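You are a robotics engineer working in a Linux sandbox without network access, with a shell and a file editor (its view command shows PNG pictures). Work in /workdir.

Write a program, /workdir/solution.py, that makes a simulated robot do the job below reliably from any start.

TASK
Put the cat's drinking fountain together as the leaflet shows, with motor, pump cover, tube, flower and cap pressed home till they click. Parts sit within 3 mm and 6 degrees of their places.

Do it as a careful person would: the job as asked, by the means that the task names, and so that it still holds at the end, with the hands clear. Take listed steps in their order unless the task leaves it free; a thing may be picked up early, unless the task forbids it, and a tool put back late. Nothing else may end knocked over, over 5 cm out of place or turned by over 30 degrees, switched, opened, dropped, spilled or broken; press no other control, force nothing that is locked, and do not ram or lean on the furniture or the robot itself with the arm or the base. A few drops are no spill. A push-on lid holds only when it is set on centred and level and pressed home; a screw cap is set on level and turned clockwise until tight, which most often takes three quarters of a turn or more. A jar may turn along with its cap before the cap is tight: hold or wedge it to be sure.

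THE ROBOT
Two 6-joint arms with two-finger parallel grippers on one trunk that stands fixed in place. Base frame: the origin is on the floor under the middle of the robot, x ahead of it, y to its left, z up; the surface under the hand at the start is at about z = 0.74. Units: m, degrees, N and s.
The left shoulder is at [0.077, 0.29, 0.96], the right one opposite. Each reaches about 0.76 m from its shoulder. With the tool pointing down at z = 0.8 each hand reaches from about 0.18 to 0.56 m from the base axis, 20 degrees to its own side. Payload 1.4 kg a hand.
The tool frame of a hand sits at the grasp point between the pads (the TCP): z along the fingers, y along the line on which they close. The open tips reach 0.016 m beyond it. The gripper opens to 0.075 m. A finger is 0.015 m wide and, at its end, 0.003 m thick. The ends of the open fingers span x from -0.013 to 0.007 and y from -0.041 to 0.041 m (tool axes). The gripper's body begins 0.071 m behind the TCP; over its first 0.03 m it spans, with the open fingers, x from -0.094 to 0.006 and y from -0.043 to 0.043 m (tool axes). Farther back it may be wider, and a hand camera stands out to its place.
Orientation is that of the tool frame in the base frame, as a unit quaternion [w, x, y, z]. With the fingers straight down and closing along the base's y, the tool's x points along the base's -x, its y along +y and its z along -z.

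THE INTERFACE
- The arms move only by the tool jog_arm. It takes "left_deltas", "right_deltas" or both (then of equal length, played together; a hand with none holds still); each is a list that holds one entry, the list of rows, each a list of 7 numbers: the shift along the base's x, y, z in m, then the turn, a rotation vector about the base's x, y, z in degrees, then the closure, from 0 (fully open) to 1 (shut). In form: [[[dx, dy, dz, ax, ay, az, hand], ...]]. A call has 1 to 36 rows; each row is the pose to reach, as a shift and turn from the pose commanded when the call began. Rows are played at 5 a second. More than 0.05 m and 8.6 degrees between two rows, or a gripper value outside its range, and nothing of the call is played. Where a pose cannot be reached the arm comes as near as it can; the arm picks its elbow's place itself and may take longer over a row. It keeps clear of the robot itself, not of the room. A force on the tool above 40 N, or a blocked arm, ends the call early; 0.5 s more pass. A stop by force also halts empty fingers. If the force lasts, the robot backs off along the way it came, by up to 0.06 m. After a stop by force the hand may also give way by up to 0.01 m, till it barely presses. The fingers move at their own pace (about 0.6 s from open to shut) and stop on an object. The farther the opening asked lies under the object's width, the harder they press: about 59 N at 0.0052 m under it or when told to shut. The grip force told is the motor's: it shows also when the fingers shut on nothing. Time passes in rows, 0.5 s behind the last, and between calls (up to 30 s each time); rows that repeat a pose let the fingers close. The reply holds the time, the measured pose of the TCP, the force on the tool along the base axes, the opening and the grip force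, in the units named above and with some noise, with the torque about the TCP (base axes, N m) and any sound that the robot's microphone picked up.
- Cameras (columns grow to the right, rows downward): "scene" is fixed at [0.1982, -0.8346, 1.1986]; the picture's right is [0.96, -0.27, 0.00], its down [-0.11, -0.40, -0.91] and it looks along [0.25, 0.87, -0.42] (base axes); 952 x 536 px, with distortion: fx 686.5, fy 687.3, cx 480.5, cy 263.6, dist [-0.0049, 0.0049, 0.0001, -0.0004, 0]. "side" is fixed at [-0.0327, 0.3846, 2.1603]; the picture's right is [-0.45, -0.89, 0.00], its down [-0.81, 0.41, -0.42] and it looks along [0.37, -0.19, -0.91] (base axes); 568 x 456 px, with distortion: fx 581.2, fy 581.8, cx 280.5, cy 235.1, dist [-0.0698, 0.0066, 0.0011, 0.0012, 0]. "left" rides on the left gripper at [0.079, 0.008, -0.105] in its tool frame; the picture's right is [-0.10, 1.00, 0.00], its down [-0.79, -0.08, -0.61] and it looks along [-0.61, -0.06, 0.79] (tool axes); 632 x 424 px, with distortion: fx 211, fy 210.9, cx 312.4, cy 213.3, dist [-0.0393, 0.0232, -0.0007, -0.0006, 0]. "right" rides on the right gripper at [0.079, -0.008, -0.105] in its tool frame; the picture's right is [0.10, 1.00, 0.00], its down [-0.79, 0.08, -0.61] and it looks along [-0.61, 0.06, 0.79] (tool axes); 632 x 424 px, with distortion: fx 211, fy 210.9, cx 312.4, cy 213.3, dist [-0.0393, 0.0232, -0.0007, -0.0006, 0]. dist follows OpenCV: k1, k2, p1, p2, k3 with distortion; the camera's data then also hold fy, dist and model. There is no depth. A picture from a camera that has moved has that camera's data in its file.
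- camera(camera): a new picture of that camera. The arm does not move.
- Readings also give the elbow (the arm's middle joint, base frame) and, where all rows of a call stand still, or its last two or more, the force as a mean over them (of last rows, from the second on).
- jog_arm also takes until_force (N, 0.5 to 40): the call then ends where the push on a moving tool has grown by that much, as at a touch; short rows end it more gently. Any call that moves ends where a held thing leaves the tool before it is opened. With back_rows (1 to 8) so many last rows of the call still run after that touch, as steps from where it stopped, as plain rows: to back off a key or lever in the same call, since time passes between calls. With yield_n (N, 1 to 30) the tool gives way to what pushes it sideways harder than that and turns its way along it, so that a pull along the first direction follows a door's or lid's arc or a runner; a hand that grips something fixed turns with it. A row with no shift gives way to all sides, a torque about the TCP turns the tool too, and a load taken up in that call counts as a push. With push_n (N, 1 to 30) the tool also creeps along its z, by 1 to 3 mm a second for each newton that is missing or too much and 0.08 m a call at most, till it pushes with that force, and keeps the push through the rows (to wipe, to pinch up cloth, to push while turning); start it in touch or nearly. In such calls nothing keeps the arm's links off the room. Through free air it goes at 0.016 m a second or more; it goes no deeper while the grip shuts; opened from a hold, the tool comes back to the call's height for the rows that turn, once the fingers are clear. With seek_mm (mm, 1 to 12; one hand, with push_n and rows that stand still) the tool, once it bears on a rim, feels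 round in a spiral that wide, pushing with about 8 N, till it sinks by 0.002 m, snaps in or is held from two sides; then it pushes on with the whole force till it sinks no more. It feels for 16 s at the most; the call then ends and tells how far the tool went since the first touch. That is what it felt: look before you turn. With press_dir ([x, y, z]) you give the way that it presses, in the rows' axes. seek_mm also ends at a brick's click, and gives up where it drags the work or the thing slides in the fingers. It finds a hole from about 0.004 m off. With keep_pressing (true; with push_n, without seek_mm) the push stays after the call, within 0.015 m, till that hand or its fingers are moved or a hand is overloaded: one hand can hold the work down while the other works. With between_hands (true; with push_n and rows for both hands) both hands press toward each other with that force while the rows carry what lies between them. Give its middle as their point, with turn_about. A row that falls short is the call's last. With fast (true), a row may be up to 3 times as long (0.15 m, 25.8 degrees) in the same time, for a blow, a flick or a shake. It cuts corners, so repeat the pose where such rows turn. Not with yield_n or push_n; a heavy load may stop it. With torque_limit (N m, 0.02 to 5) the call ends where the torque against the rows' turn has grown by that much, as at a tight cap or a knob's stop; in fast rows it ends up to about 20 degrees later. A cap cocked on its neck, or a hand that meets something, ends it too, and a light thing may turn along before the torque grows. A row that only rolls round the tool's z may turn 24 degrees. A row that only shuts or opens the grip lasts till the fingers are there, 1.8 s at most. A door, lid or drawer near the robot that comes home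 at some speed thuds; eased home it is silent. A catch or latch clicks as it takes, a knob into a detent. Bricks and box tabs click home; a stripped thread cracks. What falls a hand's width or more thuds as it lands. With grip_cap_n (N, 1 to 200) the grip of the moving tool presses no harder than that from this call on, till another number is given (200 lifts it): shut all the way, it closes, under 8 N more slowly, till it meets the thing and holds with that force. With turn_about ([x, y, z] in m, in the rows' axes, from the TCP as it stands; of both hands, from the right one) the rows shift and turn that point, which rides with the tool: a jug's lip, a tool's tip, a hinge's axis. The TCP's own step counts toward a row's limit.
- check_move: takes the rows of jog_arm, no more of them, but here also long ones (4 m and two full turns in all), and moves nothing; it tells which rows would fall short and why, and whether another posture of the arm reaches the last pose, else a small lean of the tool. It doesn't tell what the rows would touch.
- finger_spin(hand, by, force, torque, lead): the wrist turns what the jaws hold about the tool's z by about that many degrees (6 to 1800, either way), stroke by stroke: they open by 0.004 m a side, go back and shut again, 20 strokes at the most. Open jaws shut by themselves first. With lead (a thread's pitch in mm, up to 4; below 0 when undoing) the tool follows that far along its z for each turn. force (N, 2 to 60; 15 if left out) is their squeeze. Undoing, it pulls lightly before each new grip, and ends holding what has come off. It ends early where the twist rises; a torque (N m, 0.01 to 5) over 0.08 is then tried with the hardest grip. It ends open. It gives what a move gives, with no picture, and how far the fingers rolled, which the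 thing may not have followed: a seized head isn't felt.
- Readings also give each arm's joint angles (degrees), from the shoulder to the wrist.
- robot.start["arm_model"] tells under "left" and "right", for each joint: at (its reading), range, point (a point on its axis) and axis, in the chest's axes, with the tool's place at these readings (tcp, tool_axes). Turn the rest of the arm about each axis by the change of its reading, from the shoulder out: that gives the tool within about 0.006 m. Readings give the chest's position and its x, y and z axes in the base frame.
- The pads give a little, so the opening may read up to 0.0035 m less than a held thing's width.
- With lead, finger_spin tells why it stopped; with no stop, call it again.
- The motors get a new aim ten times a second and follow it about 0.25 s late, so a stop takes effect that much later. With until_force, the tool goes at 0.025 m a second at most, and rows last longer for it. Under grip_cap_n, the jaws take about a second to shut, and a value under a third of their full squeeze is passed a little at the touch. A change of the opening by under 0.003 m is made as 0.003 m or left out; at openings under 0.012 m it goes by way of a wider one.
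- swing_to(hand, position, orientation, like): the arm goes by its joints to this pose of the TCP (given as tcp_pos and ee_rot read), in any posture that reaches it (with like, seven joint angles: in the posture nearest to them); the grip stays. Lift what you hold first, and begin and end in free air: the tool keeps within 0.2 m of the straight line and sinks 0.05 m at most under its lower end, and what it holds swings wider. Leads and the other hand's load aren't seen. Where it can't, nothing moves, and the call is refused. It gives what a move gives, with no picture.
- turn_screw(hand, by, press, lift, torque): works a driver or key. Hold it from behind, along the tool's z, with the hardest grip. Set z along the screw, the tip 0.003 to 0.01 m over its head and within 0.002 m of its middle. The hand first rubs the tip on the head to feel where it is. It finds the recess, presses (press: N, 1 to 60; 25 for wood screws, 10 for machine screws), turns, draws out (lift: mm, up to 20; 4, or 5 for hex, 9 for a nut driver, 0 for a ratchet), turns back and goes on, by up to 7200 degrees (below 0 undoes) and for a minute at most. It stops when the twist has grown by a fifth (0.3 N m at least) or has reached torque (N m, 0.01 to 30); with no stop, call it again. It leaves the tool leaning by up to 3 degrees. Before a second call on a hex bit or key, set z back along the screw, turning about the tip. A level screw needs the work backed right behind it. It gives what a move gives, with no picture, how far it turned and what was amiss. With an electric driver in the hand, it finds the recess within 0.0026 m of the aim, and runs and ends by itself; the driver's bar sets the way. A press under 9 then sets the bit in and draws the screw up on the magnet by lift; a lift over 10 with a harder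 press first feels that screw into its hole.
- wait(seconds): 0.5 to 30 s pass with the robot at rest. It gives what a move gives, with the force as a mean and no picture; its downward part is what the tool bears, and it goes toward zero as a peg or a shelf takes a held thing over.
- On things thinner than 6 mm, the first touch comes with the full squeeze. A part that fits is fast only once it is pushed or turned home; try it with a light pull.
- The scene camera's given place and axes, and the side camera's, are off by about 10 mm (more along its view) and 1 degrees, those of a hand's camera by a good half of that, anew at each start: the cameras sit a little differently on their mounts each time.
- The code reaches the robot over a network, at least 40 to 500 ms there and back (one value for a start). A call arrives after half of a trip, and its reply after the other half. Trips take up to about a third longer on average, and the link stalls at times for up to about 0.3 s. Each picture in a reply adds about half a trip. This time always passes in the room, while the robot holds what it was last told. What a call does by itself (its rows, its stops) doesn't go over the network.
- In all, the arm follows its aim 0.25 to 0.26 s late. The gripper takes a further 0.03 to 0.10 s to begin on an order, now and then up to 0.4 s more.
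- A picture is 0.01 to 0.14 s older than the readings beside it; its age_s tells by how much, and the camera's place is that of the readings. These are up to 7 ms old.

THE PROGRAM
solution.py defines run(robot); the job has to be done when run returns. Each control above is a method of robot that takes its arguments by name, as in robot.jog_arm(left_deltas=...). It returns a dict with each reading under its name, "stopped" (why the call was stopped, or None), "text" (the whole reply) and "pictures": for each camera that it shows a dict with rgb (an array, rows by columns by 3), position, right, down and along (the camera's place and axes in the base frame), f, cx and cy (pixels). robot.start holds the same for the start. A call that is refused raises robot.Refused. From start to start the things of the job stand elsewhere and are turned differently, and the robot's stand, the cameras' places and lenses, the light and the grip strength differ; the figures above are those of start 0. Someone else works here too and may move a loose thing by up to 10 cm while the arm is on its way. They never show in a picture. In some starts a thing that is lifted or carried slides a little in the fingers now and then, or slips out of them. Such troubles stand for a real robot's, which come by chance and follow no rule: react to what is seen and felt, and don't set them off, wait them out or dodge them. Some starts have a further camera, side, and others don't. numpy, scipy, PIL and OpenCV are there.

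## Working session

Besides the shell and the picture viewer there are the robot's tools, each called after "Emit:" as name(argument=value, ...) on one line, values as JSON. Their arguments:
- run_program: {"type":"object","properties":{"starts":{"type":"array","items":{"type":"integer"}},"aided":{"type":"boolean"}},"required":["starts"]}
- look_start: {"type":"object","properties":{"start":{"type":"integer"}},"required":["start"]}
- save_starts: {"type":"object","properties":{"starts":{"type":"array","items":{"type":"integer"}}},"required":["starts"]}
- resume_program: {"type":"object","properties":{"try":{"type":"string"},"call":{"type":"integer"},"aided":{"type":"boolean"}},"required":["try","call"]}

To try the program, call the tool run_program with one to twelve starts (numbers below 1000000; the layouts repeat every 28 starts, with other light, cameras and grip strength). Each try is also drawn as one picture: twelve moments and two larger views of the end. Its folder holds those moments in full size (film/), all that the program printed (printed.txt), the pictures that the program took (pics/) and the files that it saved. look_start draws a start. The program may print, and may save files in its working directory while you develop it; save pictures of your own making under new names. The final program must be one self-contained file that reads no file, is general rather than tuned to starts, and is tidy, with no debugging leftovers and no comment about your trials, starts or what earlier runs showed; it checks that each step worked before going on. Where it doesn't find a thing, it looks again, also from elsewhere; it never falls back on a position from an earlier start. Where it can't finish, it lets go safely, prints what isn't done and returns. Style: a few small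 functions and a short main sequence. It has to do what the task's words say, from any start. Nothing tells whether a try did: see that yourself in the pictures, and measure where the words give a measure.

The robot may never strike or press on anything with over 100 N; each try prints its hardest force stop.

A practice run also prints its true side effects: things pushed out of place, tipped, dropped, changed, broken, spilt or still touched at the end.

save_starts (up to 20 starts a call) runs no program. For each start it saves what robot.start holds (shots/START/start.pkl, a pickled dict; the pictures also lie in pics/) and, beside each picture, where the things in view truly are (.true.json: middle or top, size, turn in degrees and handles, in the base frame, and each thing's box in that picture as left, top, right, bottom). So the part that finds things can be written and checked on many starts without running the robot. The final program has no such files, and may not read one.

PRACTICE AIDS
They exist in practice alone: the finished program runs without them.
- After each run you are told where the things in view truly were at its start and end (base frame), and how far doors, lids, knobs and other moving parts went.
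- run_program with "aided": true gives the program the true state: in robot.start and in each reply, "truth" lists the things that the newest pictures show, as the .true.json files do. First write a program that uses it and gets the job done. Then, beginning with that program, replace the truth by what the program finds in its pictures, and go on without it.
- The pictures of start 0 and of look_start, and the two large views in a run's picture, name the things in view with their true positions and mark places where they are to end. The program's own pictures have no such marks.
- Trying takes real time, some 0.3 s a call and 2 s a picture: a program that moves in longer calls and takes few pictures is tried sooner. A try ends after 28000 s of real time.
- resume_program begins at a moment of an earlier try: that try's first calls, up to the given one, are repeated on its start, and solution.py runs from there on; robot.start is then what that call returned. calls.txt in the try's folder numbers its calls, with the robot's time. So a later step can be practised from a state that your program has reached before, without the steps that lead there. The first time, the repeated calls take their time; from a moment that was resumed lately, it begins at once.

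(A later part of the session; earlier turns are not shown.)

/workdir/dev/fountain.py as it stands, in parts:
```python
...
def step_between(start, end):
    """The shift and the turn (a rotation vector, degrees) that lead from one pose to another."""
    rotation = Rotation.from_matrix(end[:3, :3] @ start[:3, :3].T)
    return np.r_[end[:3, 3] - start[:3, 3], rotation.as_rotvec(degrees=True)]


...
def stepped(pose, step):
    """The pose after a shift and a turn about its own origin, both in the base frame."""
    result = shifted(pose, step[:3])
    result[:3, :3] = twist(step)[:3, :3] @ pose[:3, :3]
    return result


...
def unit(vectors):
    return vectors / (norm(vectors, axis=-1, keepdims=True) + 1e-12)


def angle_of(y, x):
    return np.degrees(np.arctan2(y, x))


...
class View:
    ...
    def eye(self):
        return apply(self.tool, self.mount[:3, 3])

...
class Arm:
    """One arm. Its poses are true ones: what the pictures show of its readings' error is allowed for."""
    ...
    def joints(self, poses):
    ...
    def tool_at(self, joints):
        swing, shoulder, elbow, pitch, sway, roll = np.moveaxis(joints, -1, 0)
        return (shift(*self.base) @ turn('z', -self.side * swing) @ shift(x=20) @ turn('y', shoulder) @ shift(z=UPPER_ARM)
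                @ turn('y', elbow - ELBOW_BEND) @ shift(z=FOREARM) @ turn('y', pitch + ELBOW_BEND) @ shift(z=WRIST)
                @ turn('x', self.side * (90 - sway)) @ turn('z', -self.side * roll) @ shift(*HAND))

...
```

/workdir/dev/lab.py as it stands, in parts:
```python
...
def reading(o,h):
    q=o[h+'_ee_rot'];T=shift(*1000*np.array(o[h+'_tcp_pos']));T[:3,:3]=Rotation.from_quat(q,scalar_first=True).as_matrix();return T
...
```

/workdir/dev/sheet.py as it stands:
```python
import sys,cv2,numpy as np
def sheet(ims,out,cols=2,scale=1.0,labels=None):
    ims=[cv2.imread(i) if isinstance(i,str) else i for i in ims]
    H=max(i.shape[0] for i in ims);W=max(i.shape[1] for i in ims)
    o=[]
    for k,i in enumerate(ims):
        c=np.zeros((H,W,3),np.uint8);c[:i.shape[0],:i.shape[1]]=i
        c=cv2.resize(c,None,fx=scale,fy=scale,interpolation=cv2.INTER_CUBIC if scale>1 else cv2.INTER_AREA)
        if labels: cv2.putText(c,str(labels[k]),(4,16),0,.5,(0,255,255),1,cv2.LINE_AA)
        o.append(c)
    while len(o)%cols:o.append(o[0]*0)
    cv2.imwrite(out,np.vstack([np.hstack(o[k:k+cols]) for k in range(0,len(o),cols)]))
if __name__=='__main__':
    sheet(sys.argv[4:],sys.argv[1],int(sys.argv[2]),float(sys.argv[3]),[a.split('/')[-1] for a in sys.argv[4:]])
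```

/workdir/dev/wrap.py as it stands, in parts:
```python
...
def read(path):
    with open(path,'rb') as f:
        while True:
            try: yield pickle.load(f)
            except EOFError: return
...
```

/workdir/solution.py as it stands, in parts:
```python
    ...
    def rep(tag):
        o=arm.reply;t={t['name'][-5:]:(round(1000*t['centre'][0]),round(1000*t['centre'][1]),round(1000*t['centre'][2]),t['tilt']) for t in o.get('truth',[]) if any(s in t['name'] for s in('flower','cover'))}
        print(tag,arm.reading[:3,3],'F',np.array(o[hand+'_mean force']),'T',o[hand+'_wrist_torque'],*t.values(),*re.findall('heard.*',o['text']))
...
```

View /workdir/v/a.png

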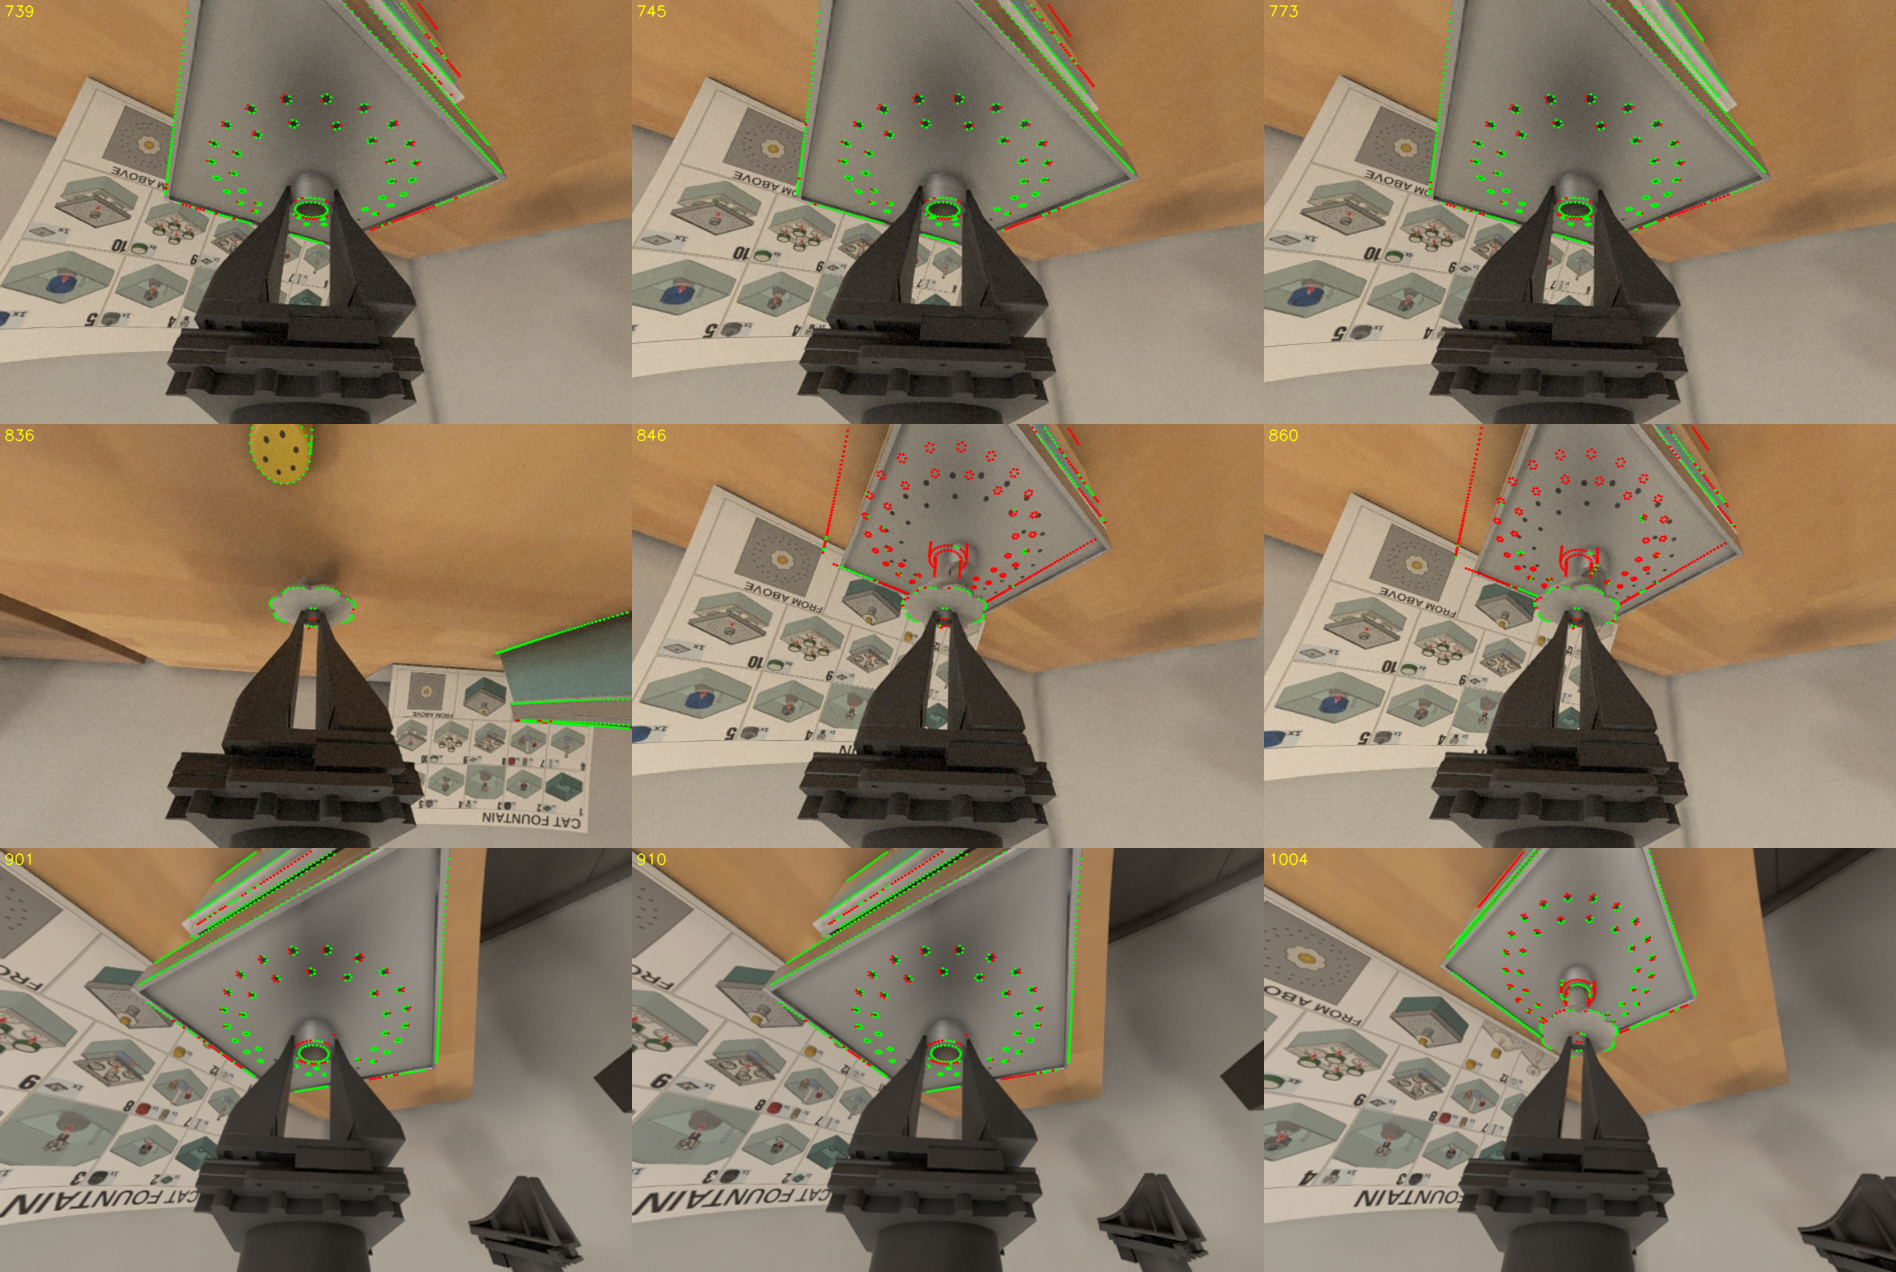

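```bash
cd /workdir/dev; cat > mv.py <<'E'
import sys,glob,wrap,numpy as np
for run in sys.argv[1:]:
    last={};rep=None
    for n,(name,kw,o) in enumerate(wrap.read('/workdir/runs/%s/log.pkl'%run)):
        if 'left_tcp_pos' in o:rep=o
        T=o.get('truth') or []
        fs=[t for t in T if t['name']=='carbon filter']
        for t in T:
            k=t['name'];c=1000*np.array(t['centre'])
            if k=='carbon filter':
                if 'F' in last and min(np.linalg.norm(c-x) for x in last['F'])>12 and len(last['F'])>=4 and min(np.linalg.norm(c-1000*np.array(rep[h+'_tcp_pos'])) for h in('left','right'))>60:print(run,n,'filter at',c,'t',rep['time_s'])
                last.setdefault('F',[]).append(c);last['F']=list({tuple(x//6):x for x in last['F']}.values());continue
            if k in last and np.linalg.norm(c-last[k][0])>8:
                d=min(np.linalg.norm(c-1000*np.array(rep[h+'_tcp_pos'])) for h in('left','right'))
                if d>60:print(run,n,k,last[k][0],'->',c,'yaw',last[k][1],t['yaw'],'tilt',t['tilt'],'t %.0f-%.0f'%(last[k][2],rep['time_s']),'hand %.0f'%d)
            last[k]=c,t['yaw'],rep['time_s']
E
python mv.py 015_start{0,2,5,7,9,12,17} 012_start{2,12,17,19} | head -50; grep -il "moved\|someone" ../runs/*/* 2>/dev/null | head; ls ../runs/015_start5
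```

```text
015_start0 36 fountain basin [520.  50. 775.] -> [505.  38. 776.] yaw -90.0 -87.0 tilt 0 t 92-94 hand 84
015_start2 110 fountain basin [558. -34. 775.] -> [467. -20. 778.] yaw -94.0 -97.0 tilt 2 t 233-237 hand 99
015_start5 27 fountain basin [517.  21. 775.] -> [548.   4. 775.] yaw -98.0 -99.0 tilt 0 t 67-91 hand 171
015_start7 69 fountain basin [539.  21. 775.] -> [494.  17. 778.] yaw -86.0 -90.0 tilt 2 t 147-150 hand 87
015_start9 66 fountain basin [553.  16. 775.] -> [500.  -3. 776.] yaw -94.0 -91.0 tilt 1 t 126-130 hand 82
015_start12 82 filter holder [451. 317. 753.] -> [494. 363. 753.] yaw -90.0 -91.0 tilt 0 t 173-179 hand 159
012_start2 143 fountain basin [558. -34. 775.] -> [458. -28. 778.] yaw -94.0 -91.0 tilt 3 t 321-325 hand 94
012_start17 38 fountain basin [485. -21. 775.] -> [481.  -7. 776.] yaw -103.0 -101.0 tilt 1 t 95-97 hand 86
../runs/015_start12/printed.txt
../runs/015_start12/trace.txt
../runs/015_start19/printed.txt
../runs/015_start19/trace.txt
../runs/015_start7/printed.txt
../runs/015_start7/trace.txt
../runs/015_start9/printed.txt
../runs/015_start9/trace.txt
calls.txt
film
film.png
log.pkl
pics
printed.txt
solution.py
trace.txt
```

```bash
cd /workdir; cat runs/01[2567]*/trace.txt | grep -o "heard:.*" | cut -c1-100| sed 's/[0-9.]\+/N/g' | sort | uniq -c; cat runs/01[2567]*/trace.txt | grep -o "[^ ]* [^ ]* [^ ]* out of reach.*\|stopped.*" | sed 's/[0-9.]\+/N/g' | cut -c1-200 | sort | uniq -c | sort -rn | head -5; cd dev; ./p 015_start0 985 1030 150 | cut -c1-150
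```

```text
      1 heard: pop
     24 heard: snap
      2 heard: snap, pop
     10  right hand out of reach, approached as far as the arm can: row N (row N: the arm would meet the robot's body; short by N m and N degrees)
      3 N/N right hand out of reach, approached as far as the arm can: row N (row N: joint N at its end (N is at the shoulder); short by N m and N degrees
      1  left hand out of reach, approached as far as the arm can: row N (row N: the arm can't take that pose from this posture; short by N m and N degrees
#985 jog r steer [497.4 29.4 913.5] lag [-0.9 0.4 -1.1] F -0.5 w 20.7 relerr [1.1 -10.1 2.4] foot 153.4/155 tilt 1.0/1
#986 look r corr [1. -3.3 -0.6 -0.2 0. -0.] held 0.92 relerr [-0.8 -1.6 2.7] foot 153.1/155 tilt 1.8/1 basi 470/56
#987 jog r steer [497.2 34.7 913.8] lag [-0.7 0.4 -1.9] F 0.3 w 20.7 relerr [-0.8 -1.5 2.8] foot 154.0/155 tilt 1.0/2
#988 look r corr [-0.5 -0. 0.6 -0.3 0.2 0.] held 1.00 relerr [0.8 -1.1 2.1] foot 154.7/155 tilt 1.3/2 basi 468/66
#989 jog r steer [497.4 35.1 905.6] lag [-1.3 0.6 -1.6] F 0.1 w 20.7 relerr [0. -0.7 1.8] foot 146.0/146 tilt 0.5/2
#990 jog r steer [498. 34.9 905.9] lag [-1.3 0.5 -1.1] F -0.7 w 20.7 relerr [0.4 -0.4 1.5] foot 146.3/147 tilt 0.5/2
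#991 look r corr [0.2 0.4 -0.8 0. -0.1 -0.] held 0.96 relerr [0. -1.3 2.1] foot 145.7/147 tilt 0.7/2 basi 434/55
#992 jog r steer [497.7 34.6 904.6] lag [-1.4 0.6 -1.7] F 0.6 w 20.7 relerr [-0.4 -0.6 2.6] foot 145.2/146 tilt 0.6/2
#993 look r corr [-0.1 0.3 -0.9 -0. -0.1 -0.] held 0.96 relerr [-0.1 -1.1 3.3] foot 144.5/146 tilt 0.7/2 basi 432/57
#994 jog r steer [497.9 34.8 905.4] lag [-1.5 1.2 -1.4] F -0.1 w 20.7 relerr [-0.5 -1.2 2.7] foot 146.2/148 tilt 0.1/3
#995 jog r steer [498.5 34.9 907.1] lag [-1.1 1.9 0.7] F -0.6 w 20.7 relerr [-1.2 -0.3 4.] foot 147.9/150 tilt 0.2/3
#996 jog r steer [498.5 34.2 904.8] lag [-0.6 2. 0.4] F 0.5 w 20.7 relerr [-1. -0.5 3.2] foot 145.6/148 tilt 0.5/3
#997 look r corr [-0.7 0. 1.9 -0.1 0.1 0.] held 0.96 relerr [0.8 -0.5 1.2] foot 147.6/148 tilt 0.5/3 basi 433/62
#998 jog r steer [498.9 33.7 905.7] lag [-0.9 1.4 1.1] F 0.5 w 20.7 relerr [0.7 0. 2.3] foot 146.5/147 tilt 0.5/3
#999 jog r steer [498.8 34. 903.9] lag [-1.2 1.2 -0.] F -0.8 w 20.7 relerr [0.8 -0.2 2.1] foot 144.7/145 tilt 0.6/3
#1000 jog r steer [499.5 34.3 906.] lag [-0.9 1.3 0.9] F -0.8 w 20.7 relerr [1.1 -0.6 2.] foot 146.8/147 tilt 0.3/3
#1001 look r corr [0.1 -0. 0.2 -0.1 0.2 0.] held 0.89 relerr [0.9 -0.4 1.8] foot 147.0/147 tilt 0.4/3 basi 430/60
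#1001 SINK right 874.0 36
#1002 jog r sink [501.8 35.9 904.] lag [1.2 2.9 5.3] F 4.1 w 20.7 relerr [0.7 -0.1 1.9] foot 144.9/145 tilt 0.4/4
#1003 jog r sink [503.3 37.6 902.6] lag [2.6 4.5 9.5] F 9.2 w 20.7 relerr [1.1 -0.9 3.3] foot 143.5/145 tilt 1.0/5
#1004 jog r unload [502.9 37.6 903.7] lag [2.3 4.6 6.4] F 5.9 w 20.7 relerr [1.5 -0.8 2.1] foot 144.7/145 tilt 0.8/4
#1005 jog r unload [500.8 36.2 904.1] lag [0.2 3.2 4.] F 1.9 w 20.7 relerr [1.7 -0.4 1.8] foot 145.0/145 tilt 0.3/4
#1005 LINE_UP right [0. 0. 134.]
#1006 jog r travel [498.6 36.3 922.2] lag [-0.6 1.8 0.5] F -1.1 w 20.7 relerr [2. -2.3 1.7] foot 163.1/163 tilt 0.4/3
#1007 look r corr [0.8 -1.2 -1.3 0.1 -0.2 -0.] held 1.00 relerr [-0.1 0.8 3.] foot 161.8/163 tilt 0.3/3 basi 478/56
#1008 jog r steer [497.2 35.1 912.4] lag [-1.4 0.5 -1.1] F 0.2 w 20.7 relerr [0.2 0.8 1.6] foot 153.3/154 tilt 0.6/2
#1009 jog r steer [498.7 37.1 914.3] lag [-0.7 1.3 -0.7] F 0.1 w 20.7 relerr [0.7 0.7 1.7] foot 155.1/156 tilt 0.4/3
#1010 look r corr [-0.7 -0. 0.7 -0.2 0.1 0.] held 1.00 relerr [2.5 0.8 0.9] foot 155.9/156 tilt 0.6/3 basi 465/68
#1011 jog r steer [498.7 35.8 905.6] lag [-1. 0.7 0.1] F 0.9 w 20.7 relerr [1.7 2. 1.2] foot 146.6/147 tilt 0.3/3
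#1012 jog r steer [499.7 37.4 906.] lag [-0.4 1.8 1.3] F -0.6 w 20.7 relerr [1.7 1.4 1.8] foot 147.0/147 tilt 0.2/3
#1013 jog r steer [499.2 35.9 903.9] lag [-0.2 1.4 0.3] F 0.3 w 20.7 relerr [1.3 2. 2.] foot 144.8/146 tilt 0.5/3
#1014 jog r steer [498.9 36.6 905.2] lag [-0.4 1.7 0.6] F -0.3 w 20.7 relerr [1.6 1.3 1.7] foot 146.1/147 tilt 0.5/3
#1015 look r corr [-0.1 0.2 0.6 0. -0. 0.] held 0.85 relerr [1.9 0.9 1.] foot 146.8/147 tilt 0.6/3 basi 428/61
#1016 jog r steer [499. 36. 905.] lag [-0.6 1.5 0.9] F 2.4 w 20.7 relerr [1.5 2.7 0.8] foot 146.0/145 tilt 0.1/3
#1017 look r corr [0.4 0.7 -2.1 -0.3 -0.2 -0.] held 0.89 relerr [0.5 0.9 2.8] foot 144.0/145 tilt 0.2/3 basi 423/55
#1018 jog r steer [498.5 35.6 905.] lag [-0.8 2.1 1.1] F -0.9 w 20.7 relerr [-0.4 0.9 2.8] foot 146.0/148 tilt 0.5/3
#1019 jog r steer [498.5 35.6 905.] lag [-1. 2.7 1.3] F -0.7 w 20.7 relerr [-0.4 0.9 2.8] foot 146.0/148 tilt 0.5/3
#1020 jog r steer [499. 34.1 904.] lag [-0.7 1.8 0.5] F 0.0 w 20.7 relerr [-0.8 0.5 2.8] foot 145.0/147 tilt 0.7/3
#1021 jog r steer [498.4 34.7 904.4] lag [-1. 1.6 0.2] F -0.2 w 20.7 relerr [0.6 0.8 3.3] foot 145.5/147 tilt 0.0/4
#1022 look r corr [0.1 0.6 0.2 -0. -0. -0.] held 0.92 relerr [0.4 -0.5 3.1] foot 145.7/147 tilt 0.1/4 basi 426/57
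#1023 jog r steer [498.9 34.6 905.7] lag [-0.7 1.9 1.1] F 0.3 w 20.7 relerr [0.1 -0.8 3.1] foot 146.7/148 tilt 0.3/3
#1024 jog r steer [497.8 33.5 903.1] lag [-1.5 1.2 -0.6] F 0.5 w 20.7 relerr [0.3 -0.6 2.7] foot 144.1/145 tilt 0.7/3
#1025 jog r steer [498.6 34.1 904.2] lag [-1.5 1. -1.1] F -0.2 w 20.7 relerr [-0.6 -1.2 2.5] foot 145.3/147 tilt 0.4/3
#1026 look r corr [-0.1 0.1 0.1 -0.2 0.1 0.] held 0.89 relerr [-0.4 -1.5 2.3] foot 145.5/147 tilt 0.5/3 basi 429/61
#1026 SINK right 874.0 36
#1027 jog r sink [498.4 34.6 900.4] lag [-1.6 1.4 0.6] F 0.1 w 20.7 relerr [0.7 -1.9 2.3] foot 141.5/142 tilt 0.3/3
#1028 jog r sink [498.5 34.5 896.1] lag [-1.5 1.3 0.1] F 1.1 w 20.7 relerr [0.6 -1.8 2.6] foot 137.2/138 tilt 0.4/3
#1029 jog r sink [499.5 35.7 895.5] lag [-0.6 2.5 2.1] F 4.5 w 20.7 relerr [0.5 -2. 3.2] foot 136.6/138 tilt 0.3/4
#1030 jog r sink [500.2 36.5 895.1] lag [0.1 3.3 4.2] F 5.5 w 20.7 relerr [0.8 -1.9 3.6] foot 136.2/138 tilt 0.5/4
```

```bash
cd /workdir/dev; cat > ff.py <<'E'
from lab import *
import wrap
run,a,b=sys.argv[1],int(sys.argv[2]),int(sys.argv[3])
for n,(name,kw,o) in enumerate(wrap.read('/workdir/runs/%s/log.pkl'%run)):
    if a<=n<=b and name=='jog_arm':
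        h='left' if 'left_deltas' in kw else 'right';T=reading(o,h);r=unit((T[:3,3]-[60,300 if h=='left' else -300,0])*[1,1,0]);R=np.array([r,np.cross([0,0,1],r),[0,0,1]])
        print(n,h[0],'cmd',R@np.array(kw[h+'_deltas'][0][-1][:3])*1000,'pos',R@T[:3,3],'lean %.1f'%angle_of(T[:3,2]@r,-T[2,2]),'F',R@o.get(h+'_mean force',o[h+'_ft_force']),'T',(R@o[h+'_wrist_torque']*100).round(),*re.findall('heard:.*',o['text']))
    if n>b:break
E
python ff.py 015_start0 953 970;python ff.py 015_start0 184 199; python ff.py 015_start0 318 331
```

```text
954 l cmd [ 0.  0. -7.] pos [409.8 289.3 904.8] lean 18.9 F [ 0.7  0.4 -0.3] T [ 0. -4.  1.]
955 l cmd [ 0.   0.  -5.8] pos [409.4 289.2 899.9] lean 19.0 F [ 0.8 -0.1  0.3] T [-2.  3.  2.]
956 l cmd [ 0.   0.  -3.3] pos [409.6 289.3 897.4] lean 19.0 F [0.8 0.1 0.4] T [ 1. -0. -1.]
957 l cmd [ 0.   0.  -2.5] pos [409.7 289.3 894.8] lean 18.9 F [1.6 0.1 1.9] T [-1.  5.  2.]
958 l cmd [ 0.   0.  -2.5] pos [409.8 289.4 894.3] lean 19.1 F [3.2 0.  6.3] T [2. 6. 0.]
959 l cmd [ 0.   0.  -2.5] pos [409.8 289.2 893.7] lean 19.3 F [ 1.5 -0.4  8.4] T [ 3.  4. -1.]
960 l cmd [ 0.   0.  -2.5] pos [410.1 289.3 893.2] lean 19.4 F [ 0.2 -0.3 10.6] T [ 3. -1.  2.]
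961 l cmd [ 0.   0.  -2.5] pos [409.7 289.2 892.4] lean 19.7 F [-0.4 -0.  12.5] T [ 5.  2. -2.]
962 l cmd [ 0.   0.  -2.5] pos [409.8 289.2 892. ] lean 19.8 F [-1.5  0.4 14.2] T [8. 1. 0.]
963 l cmd [ 0.   0.  -2.5] pos [409.8 289.3 891.4] lean 19.8 F [-3.3 -0.4 18.1] T [5. 2. 1.]
964 l cmd [ 0.   0.  -2.5] pos [410.  289.2 890.8] lean 20.0 F [-3.3  0.1 20.3] T [ 6. -2.  1.]
965 l cmd [ 0.   0.  -2.5] pos [415.  289.2 890.2] lean 21.2 F [-4.8  0.3 20.1] T [11. -5.  2.] heard: snap, pop
966 l cmd [-0.1 -0.   9.1] pos [415.4 289.3 892. ] lean 20.9 F [-4.9 -0.2  8.5] T [  7. -12.   0.]
967 l cmd [-0.  -0.   3.8] pos [415.3 289.1 893.2] lean 20.7 F [-4.5  0.2  3.5] T [  2. -11.   0.]
968 l cmd [0. 0. 0.] pos [414.6 289.1 892.2] lean 20.5 F [-2.7 -0.1  4. ] T [ 6. -4.  2.]
969 l cmd [ 3.2 -0.7 23. ] pos [413.  289.1 910.1] lean 20.4 F [-2.4  0.4 -0.9] T [-2.  1. -4.]
185 l cmd [-0. -0. -7.] pos [411.3 288.9 810.5] lean 15.9 F [-0.2  0.1  0.9] T [-3.  1.  0.]
186 l cmd [-0. -0. -7.] pos [410.7 288.9 803.8] lean 15.9 F [ 0.2 -0.3  0.4] T [-2.  2. -2.]
187 l cmd [-0.  -0.  -4.1] pos [410.8 288.8 798.8] lean 15.9 F [ 0.5 -0.1  0.1] T [-3.  1.  0.]
188 l cmd [-0.  -0.  -2.5] pos [410.8 288.8 797. ] lean 15.8 F [0.4 0.2 3.5] T [1. 4. 0.]
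189 l cmd [-0.  -0.  -2.5] pos [410.8 288.9 796.5] lean 15.9 F [ 2.6 -0.2  7.3] T [-3. 10.  5.]
190 l cmd [-0.  -0.  -2.5] pos [410.8 288.9 796. ] lean 15.8 F [-0.9 -0.4  7.6] T [1. 6. 2.]
191 l cmd [-0.  -0.  -2.5] pos [410.3 288.9 794.7] lean 15.8 F [-1.9  0.2 11.4] T [-2.  8.  0.]
192 l cmd [-0.  -0.  -2.5] pos [410.1 288.9 794.3] lean 15.8 F [-0.4  0.  13.9] T [-8. 14. -1.]
193 l cmd [-0.  -0.  -2.5] pos [410.2 288.8 793.7] lean 15.8 F [-2.6 -0.1 16.6] T [-5. 17.  1.]
194 l cmd [-0.  -0.  -2.5] pos [410.6 289.  793.4] lean 15.8 F [-1.5 -0.1 20.2] T [-0. 22.  4.]
195 l cmd [-0.  -0.  -2.5] pos [410.9 289.1 792.1] lean 15.8 F [-2.9 -0.4 19.8] T [12. 17.  2.] heard: snap
196 l cmd [0. 0. 9.] pos [411.1 289.1 793.9] lean 15.9 F [-5.2  0.2  8.8] T [13. 15.  3.]
197 l cmd [0. 0. 4.] pos [411.6 289.1 794.8] lean 15.9 F [-0.7 -0.2  6. ] T [15.  6.  2.]
198 l cmd [0.  0.  2.7] pos [411.4 288.9 795. ] lean 15.9 F [-4.9 -0.6 -0.1] T [12. -0.  6.]
199 l cmd [0. 0. 0.] pos [411.5 289.  795.1] lean 16.0 F [-0.8 -0.1  0.5] T [2. 0. 1.]
319 l cmd [ 0.  0. -7.] pos [413.7 289.7 869.7] lean 17.7 F [-1.9 -0.4  3.2] T [-3.  5.  2.]
320 l cmd [ 0.   0.  -5.1] pos [413.2 289.6 864.8] lean 17.6 F [-0.1 -0.3  1.1] T [ 0.  4. -2.]
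321 l cmd [ 0.   0.  -2.6] pos [412.9 289.6 861.5] lean 17.8 F [-0.7 -0.3  1. ] T [-3.  2.  3.]
322 l cmd [ 0.   0.  -2.5] pos [412.7 289.6 860.2] lean 17.8 F [ 2.  -0.3  6.8] T [ 3.  2. -3.]
323 l cmd [ 0.   0.  -2.5] pos [412.7 289.6 859.4] lean 17.8 F [ 1.  -0.4 11.1] T [ 1.  6. -4.]
324 l cmd [ 0.   0.  -2.5] pos [412.7 289.6 859.1] lean 17.9 F [ 0.4 -0.7 11.2] T [-1.  8. -2.]
325 l cmd [ 0.   0.  -2.5] pos [412.6 289.6 858.4] lean 18.0 F [ 0.5 -0.3 14.4] T [ 1. 11.  0.]
326 l cmd [ 0.   0.  -2.5] pos [412.5 289.6 857.9] lean 18.0 F [-4.8 -0.7 15.3] T [ 2. 12.  1.]
327 l cmd [ 0.   0.  -2.5] pos [412.2 289.6 856.7] lean 18.0 F [-4.  -0.9 17. ] T [15. 13.  0.] heard: snap
328 l cmd [-0.  -0.   7.7] pos [412.3 289.6 858.2] lean 17.9 F [-2.1 -1.   8.9] T [19. -3.  0.]
329 l cmd [-0. -0.  4.] pos [412.8 289.6 859.1] lean 17.8 F [-2.5 -1.1  4.7] T [ 14. -21.   3.]
330 l cmd [-0.  -0.   2.1] pos [412.8 289.6 859.5] lean 17.8 F [-5.  -1.  -0.5] T [ 22. -14.  -1.]
331 l cmd [0. 0. 0.] pos [414.7 289.7 858.9] lean 17.7 F [-3.6 -0.1 -0.2] T [ 0.  1. -1.]
```

```bash
cd /workdir/dev; cat > kp.py <<'E'
from lab import *
import wrap
D=[]
for run in('015_start0','015_start2','015_start19'):
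    for n,(name,kw,o) in enumerate(wrap.read('/workdir/runs/%s/log.pkl'%run)):
        if n==0:R=types.SimpleNamespace(start=o);A={h:Arm(R,h) for h in('left','right')};sent={h:reading(o,h) for h in A}
        if name!='jog_arm':continue
        h='left' if 'left_deltas' in kw else 'right';a=A[h]
        if sent[h] is None:continue
        if o['stopped'] or 'out of reach' in o['text']:sent[h]=None;continue
        sent[h]=stepped(sent[h],np.array(kw[h+'_deltas'][0][-1][:6])*[1000,1000,1000,1,1,1]);T=reading(o,h)
        q=a.joints(T);J=np.array([step_between(T,a.tool_at(q+.01*w))/.01 for w in np.eye(6)])
        W=np.r_[o.get(h+'_mean force',o[h+'_ft_force']),np.radians(np.array(o[h+'_wrist_torque'])*1000)]
        D.append(np.r_[q-a.joints(sent[h]),J@W,W[2]])
D=np.array(D);print(len(D));np.set_printoptions(precision=3)
for i in range(6):
    s=abs(D[:,12])>(6 if i in(1,2,3) else 0);p=np.polyfit(D[s,i],D[s,6+i],1);print(i,p,'Nmm/deg per deg; Nm/rad',p[0]*57.3**2/1000,np.corrcoef(D[s,i],D[s,6+i])[0,1],D[s,i].std())
E
python kp.py
```

```text
2659
0 [ 5.723 -0.373] Nmm/deg per deg; Nm/rad 18.789271731041058 0.20878455742388466 0.13333922703145162
1 [ 68.421 -38.43 ] Nmm/deg per deg; Nm/rad 224.64471021833322 0.7433828573442474 0.37862813014280067
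2 [  9.496 -51.016] Nmm/deg per deg; Nm/rad 31.178322742753274 0.21720629864055158 0.4559494890826488
3 [ 2.666 -4.669] Nmm/deg per deg; Nm/rad 8.752551516159901 0.27062440326744047 0.7725496147337839
4 [ 1.959 -0.216] Nmm/deg per deg; Nm/rad 6.433150126508464 0.4545726309912388 0.25679225274114686
5 [0.461 0.021] Nmm/deg per deg; Nm/rad 1.5143888104660925 0.13508893954199597 0.20959454471935793
```

```bash
cd /workdir; cat runs/016_start0/printed.txt | cut -c1-170 | head -40; echo; cat runs/017_start0/printed.txt | cut -c1-170 | head -50; cat solution.py
```

```text
4 [499.7  43.3 894.7] F [ 2.  -1.1  4.4] T [0.08, 0.02, 0.01] (505, 39, 789, 0) (505, 39, 872, 0)
5 [500.   42.7 894. ] F [-4.1  2.   4.4] T [0.05, 0.02, 0.01] (505, 39, 789, 0) (506, 39, 872, 0)
6 [499.6  43.  893.2] F [ 1.2 -0.7  8.7] T [0.07, 0.04, 0.0] (505, 39, 789, 0) (505, 39, 872, 0)
7 [499.8  42.8 892.7] F [-3.5  1.9  9.3] T [0.03, -0.04, -0.03] (505, 39, 789, 0) (506, 39, 872, 0)
8 [499.3  42.6 892.3] F [ 0.4 -0.4 12.6] T [0.04, 0.01, 0.02] (505, 39, 789, 0) (506, 39, 872, 0)
9 [499.2  42.2 891.7] F [-2.5  1.3 15.7] T [0.01, -0.07, 0.01] (505, 39, 789, 0) (506, 38, 872, 0)
10 [499.   42.6 890.9] F [-1.4  0.7 17.4] T [0.0, 0.0, -0.01] (505, 39, 789, 0) (506, 38, 872, 0)
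11 [499.   42.6 890.3] F [-2.3  1.5 19.1] T [0.05, -0.03, -0.03] (505, 39, 789, 0) (506, 38, 872, 0)
12 [498.7  42.8 888.9] F [-3.1  1.7 21.4] T [-0.01, -0.05, 0.01] (505, 39, 789, 0) (506, 38, 871, 1) heard: snap, pop
13 [498.1  42.7 888.3] F [-2.6  1.8 21.9] T [0.0, -0.05, 0.0] (505, 39, 789, 0) (505, 38, 871, 0) heard: snap
14 [498.1  43.7 887.7] F [-3.6  1.6 23.9] T [0.01, -0.08, 0.0] (505, 39, 789, 0) (505, 38, 871, 0)
15 [496.7  43.3 886.2] F [-3.4  1.9 24.6] T [-0.02, -0.13, 0.02] (505, 39, 789, 0) (505, 38, 871, 0)
16 [496.   44.  884.2] F [-4.2  2.6 25.3] T [0.0, -0.11, 0.02] (505, 39, 789, 0) (505, 38, 871, 0)
17 [495.5  44.2 883.7] F [-3.5  2.1 25.1] T [0.0, -0.14, 0.02] (505, 39, 789, 0) (505, 38, 871, 0)
18 [494.9  44.9 880.8] F [-3.2  1.8 25.1] T [-0.01, -0.15, 0.03] (505, 39, 789, 0) (505, 38, 871, 0)
19 [494.3  45.3 879.5] F [-2.9  1.7 25.5] T [0.01, -0.16, 0.02] (505, 39, 789, 0) (505, 38, 871, 0)
20 [493.8  45.7 878.4] F [-2.8  1.9 26. ] T [0.0, -0.17, 0.0] (505, 39, 789, 0) (505, 38, 871, 0)
21 [493.8  46.  877.9] F [-3.6  2.1 28.3] T [0.01, -0.18, 0.04] (505, 39, 789, 0) (505, 38, 871, 0)
22 [493.3  46.4 877.1] F [-3.7  2.2 29.9] T [-0.04, -0.13, 0.05] (505, 39, 789, 0) (505, 38, 871, 0)
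23 [493.4  47.1 876.4] F [-3.9  2.2 31.3] T [0.0, -0.18, 0.05] (505, 39, 789, 0) (505, 38, 871, 0)
up [493.5  46.9 882.7] F [ 0.  -0.3 21.9] T [-0.08, -0.21, 0.04] (505, 39, 789, 0) (505, 39, 871, 0)
up [494.4  45.9 886. ] F [ 1.6 -1.  14.2] T [-0.09, -0.24, 0.02] (505, 39, 789, 0) (505, 39, 871, 0)
up [494.6  46.2 887.1] F [ 2.9 -1.8  9.6] T [-0.09, -0.27, 0.0] (505, 39, 789, 0) (504, 39, 871, 0)
up [494.6  45.7 887.7] F [ 3.  -1.3  6.5] T [-0.04, -0.2, -0.02] (505, 39, 789, 0) (504, 39, 871, 0)

touch [500.   43.2 894.4] F [ 2.4 -1.6  7.3] T [0.09, 0.01, 0.02] (505, 39, 872, 0)
open [499.9  42.9 893.5] F [-1.9  1.1 -0. ] T [0.0, -0.02, -0.02] (505, 39, 872, 0)
0 [500.5  43.  892.9] F [ 1.9 -0.8  5.3] T [0.0, -0.01, -0.03] (505, 39, 872, 0)
1 [500.6  43.1 892.2] F [ 1.5 -0.6  8.4] T [0.05, 0.04, -0.01] (505, 39, 872, 0)
2 [500.5  42.8 891.7] F [-3.3  1.4  7.8] T [0.02, 0.02, -0.01] (506, 39, 872, 0)
3 [500.   42.5 891. ] F [ 0.4 -0.3 12.3] T [0.02, 0.05, 0.01] (506, 38, 872, 0)
4 [499.8  42.  890.6] F [-0.7  0.9 15. ] T [0.03, -0.01, 0.01] (506, 38, 872, 0)
5 [500.2  42.5 889.8] F [-1.4  0.8 16.7] T [0.03, 0.05, 0.01] (506, 38, 872, 0)
6 [500.1  43.1 889.3] F [-2.8  1.3 19.6] T [0.07, 0.02, -0.04] (506, 38, 872, 0)
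7 [499.8  43.4 888. ] F [-2.5  1.5 20.6] T [0.08, 0.05, -0.03] (505, 39, 871, 0) heard: snap
8 [499.5  43.2 887.4] F [-3.7  2.1 23.2] T [0.07, -0.03, 0.04] (505, 39, 871, 0)
9 [499.3  43.2 886.8] F [-4.4  2.3 24.9] T [0.08, 0.03, 0.0] (505, 39, 871, 0)
up [499.1  43.1 888.9] F [-0.8  0.4 14.3] T [0.04, 0.02, 0.0] (505, 39, 871, 0)
up [499.1  42.7 890.4] F [-3.7  2.4  5. ] T [0.01, 0.0, 0.0] (505, 39, 871, 0)
up [499.1  43.2 890.8] F [-0.2 -0.1  5.9] T [0.01, -0.03, -0.03] (505, 39, 871, 0)
import sys
sys.path.insert(0,'/workdir/dev')
import numpy as np,re
np.set_printoptions(precision=1,suppress=True)
import fountain as F
def run(robot):
    hand='left' if robot.start['left_width']<.012 else 'right'
    arm=F.Arm(robot,hand);arm.opening=0
    def rep(tag):
        o=arm.reply;t={t['name'][-5:]:(round(1000*t['centre'][0]),round(1000*t['centre'][1]),round(1000*t['centre'][2]),t['tilt']) for t in o.get('truth',[]) if any(s in t['name'] for s in('flower','cover'))}
        print(tag,arm.reading[:3,3],'F',np.array(o[hand+'_mean force']),'T',o[hand+'_wrist_torque'],*t.values(),*re.findall('heard.*',o['text']))
    robot.camera(camera=hand);n=0
    for i in range(10):
        arm.nudge([0,0,-3],3)
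        if arm.push>3:break
    rep('touch');arm.nudge([0,0,1.5]);arm.set_fingers(15);rep('open')
    for i in range(30):
        f=np.array(arm.reply.get(hand+'_mean force',[0,0,0]))
        arm.nudge([*(f[:2]*.4*(f[2]>3)),-2.5],3)
        rep(i)
        n+='snap' in arm.reply['text'] or n>0
        if arm.push>30 or n>2:break
    for i in range(3):
        f=np.array(arm.reply[hand+'_mean force']);arm.nudge([*(f[:2]*.4),arm.push/2.5],3);rep('up')
```

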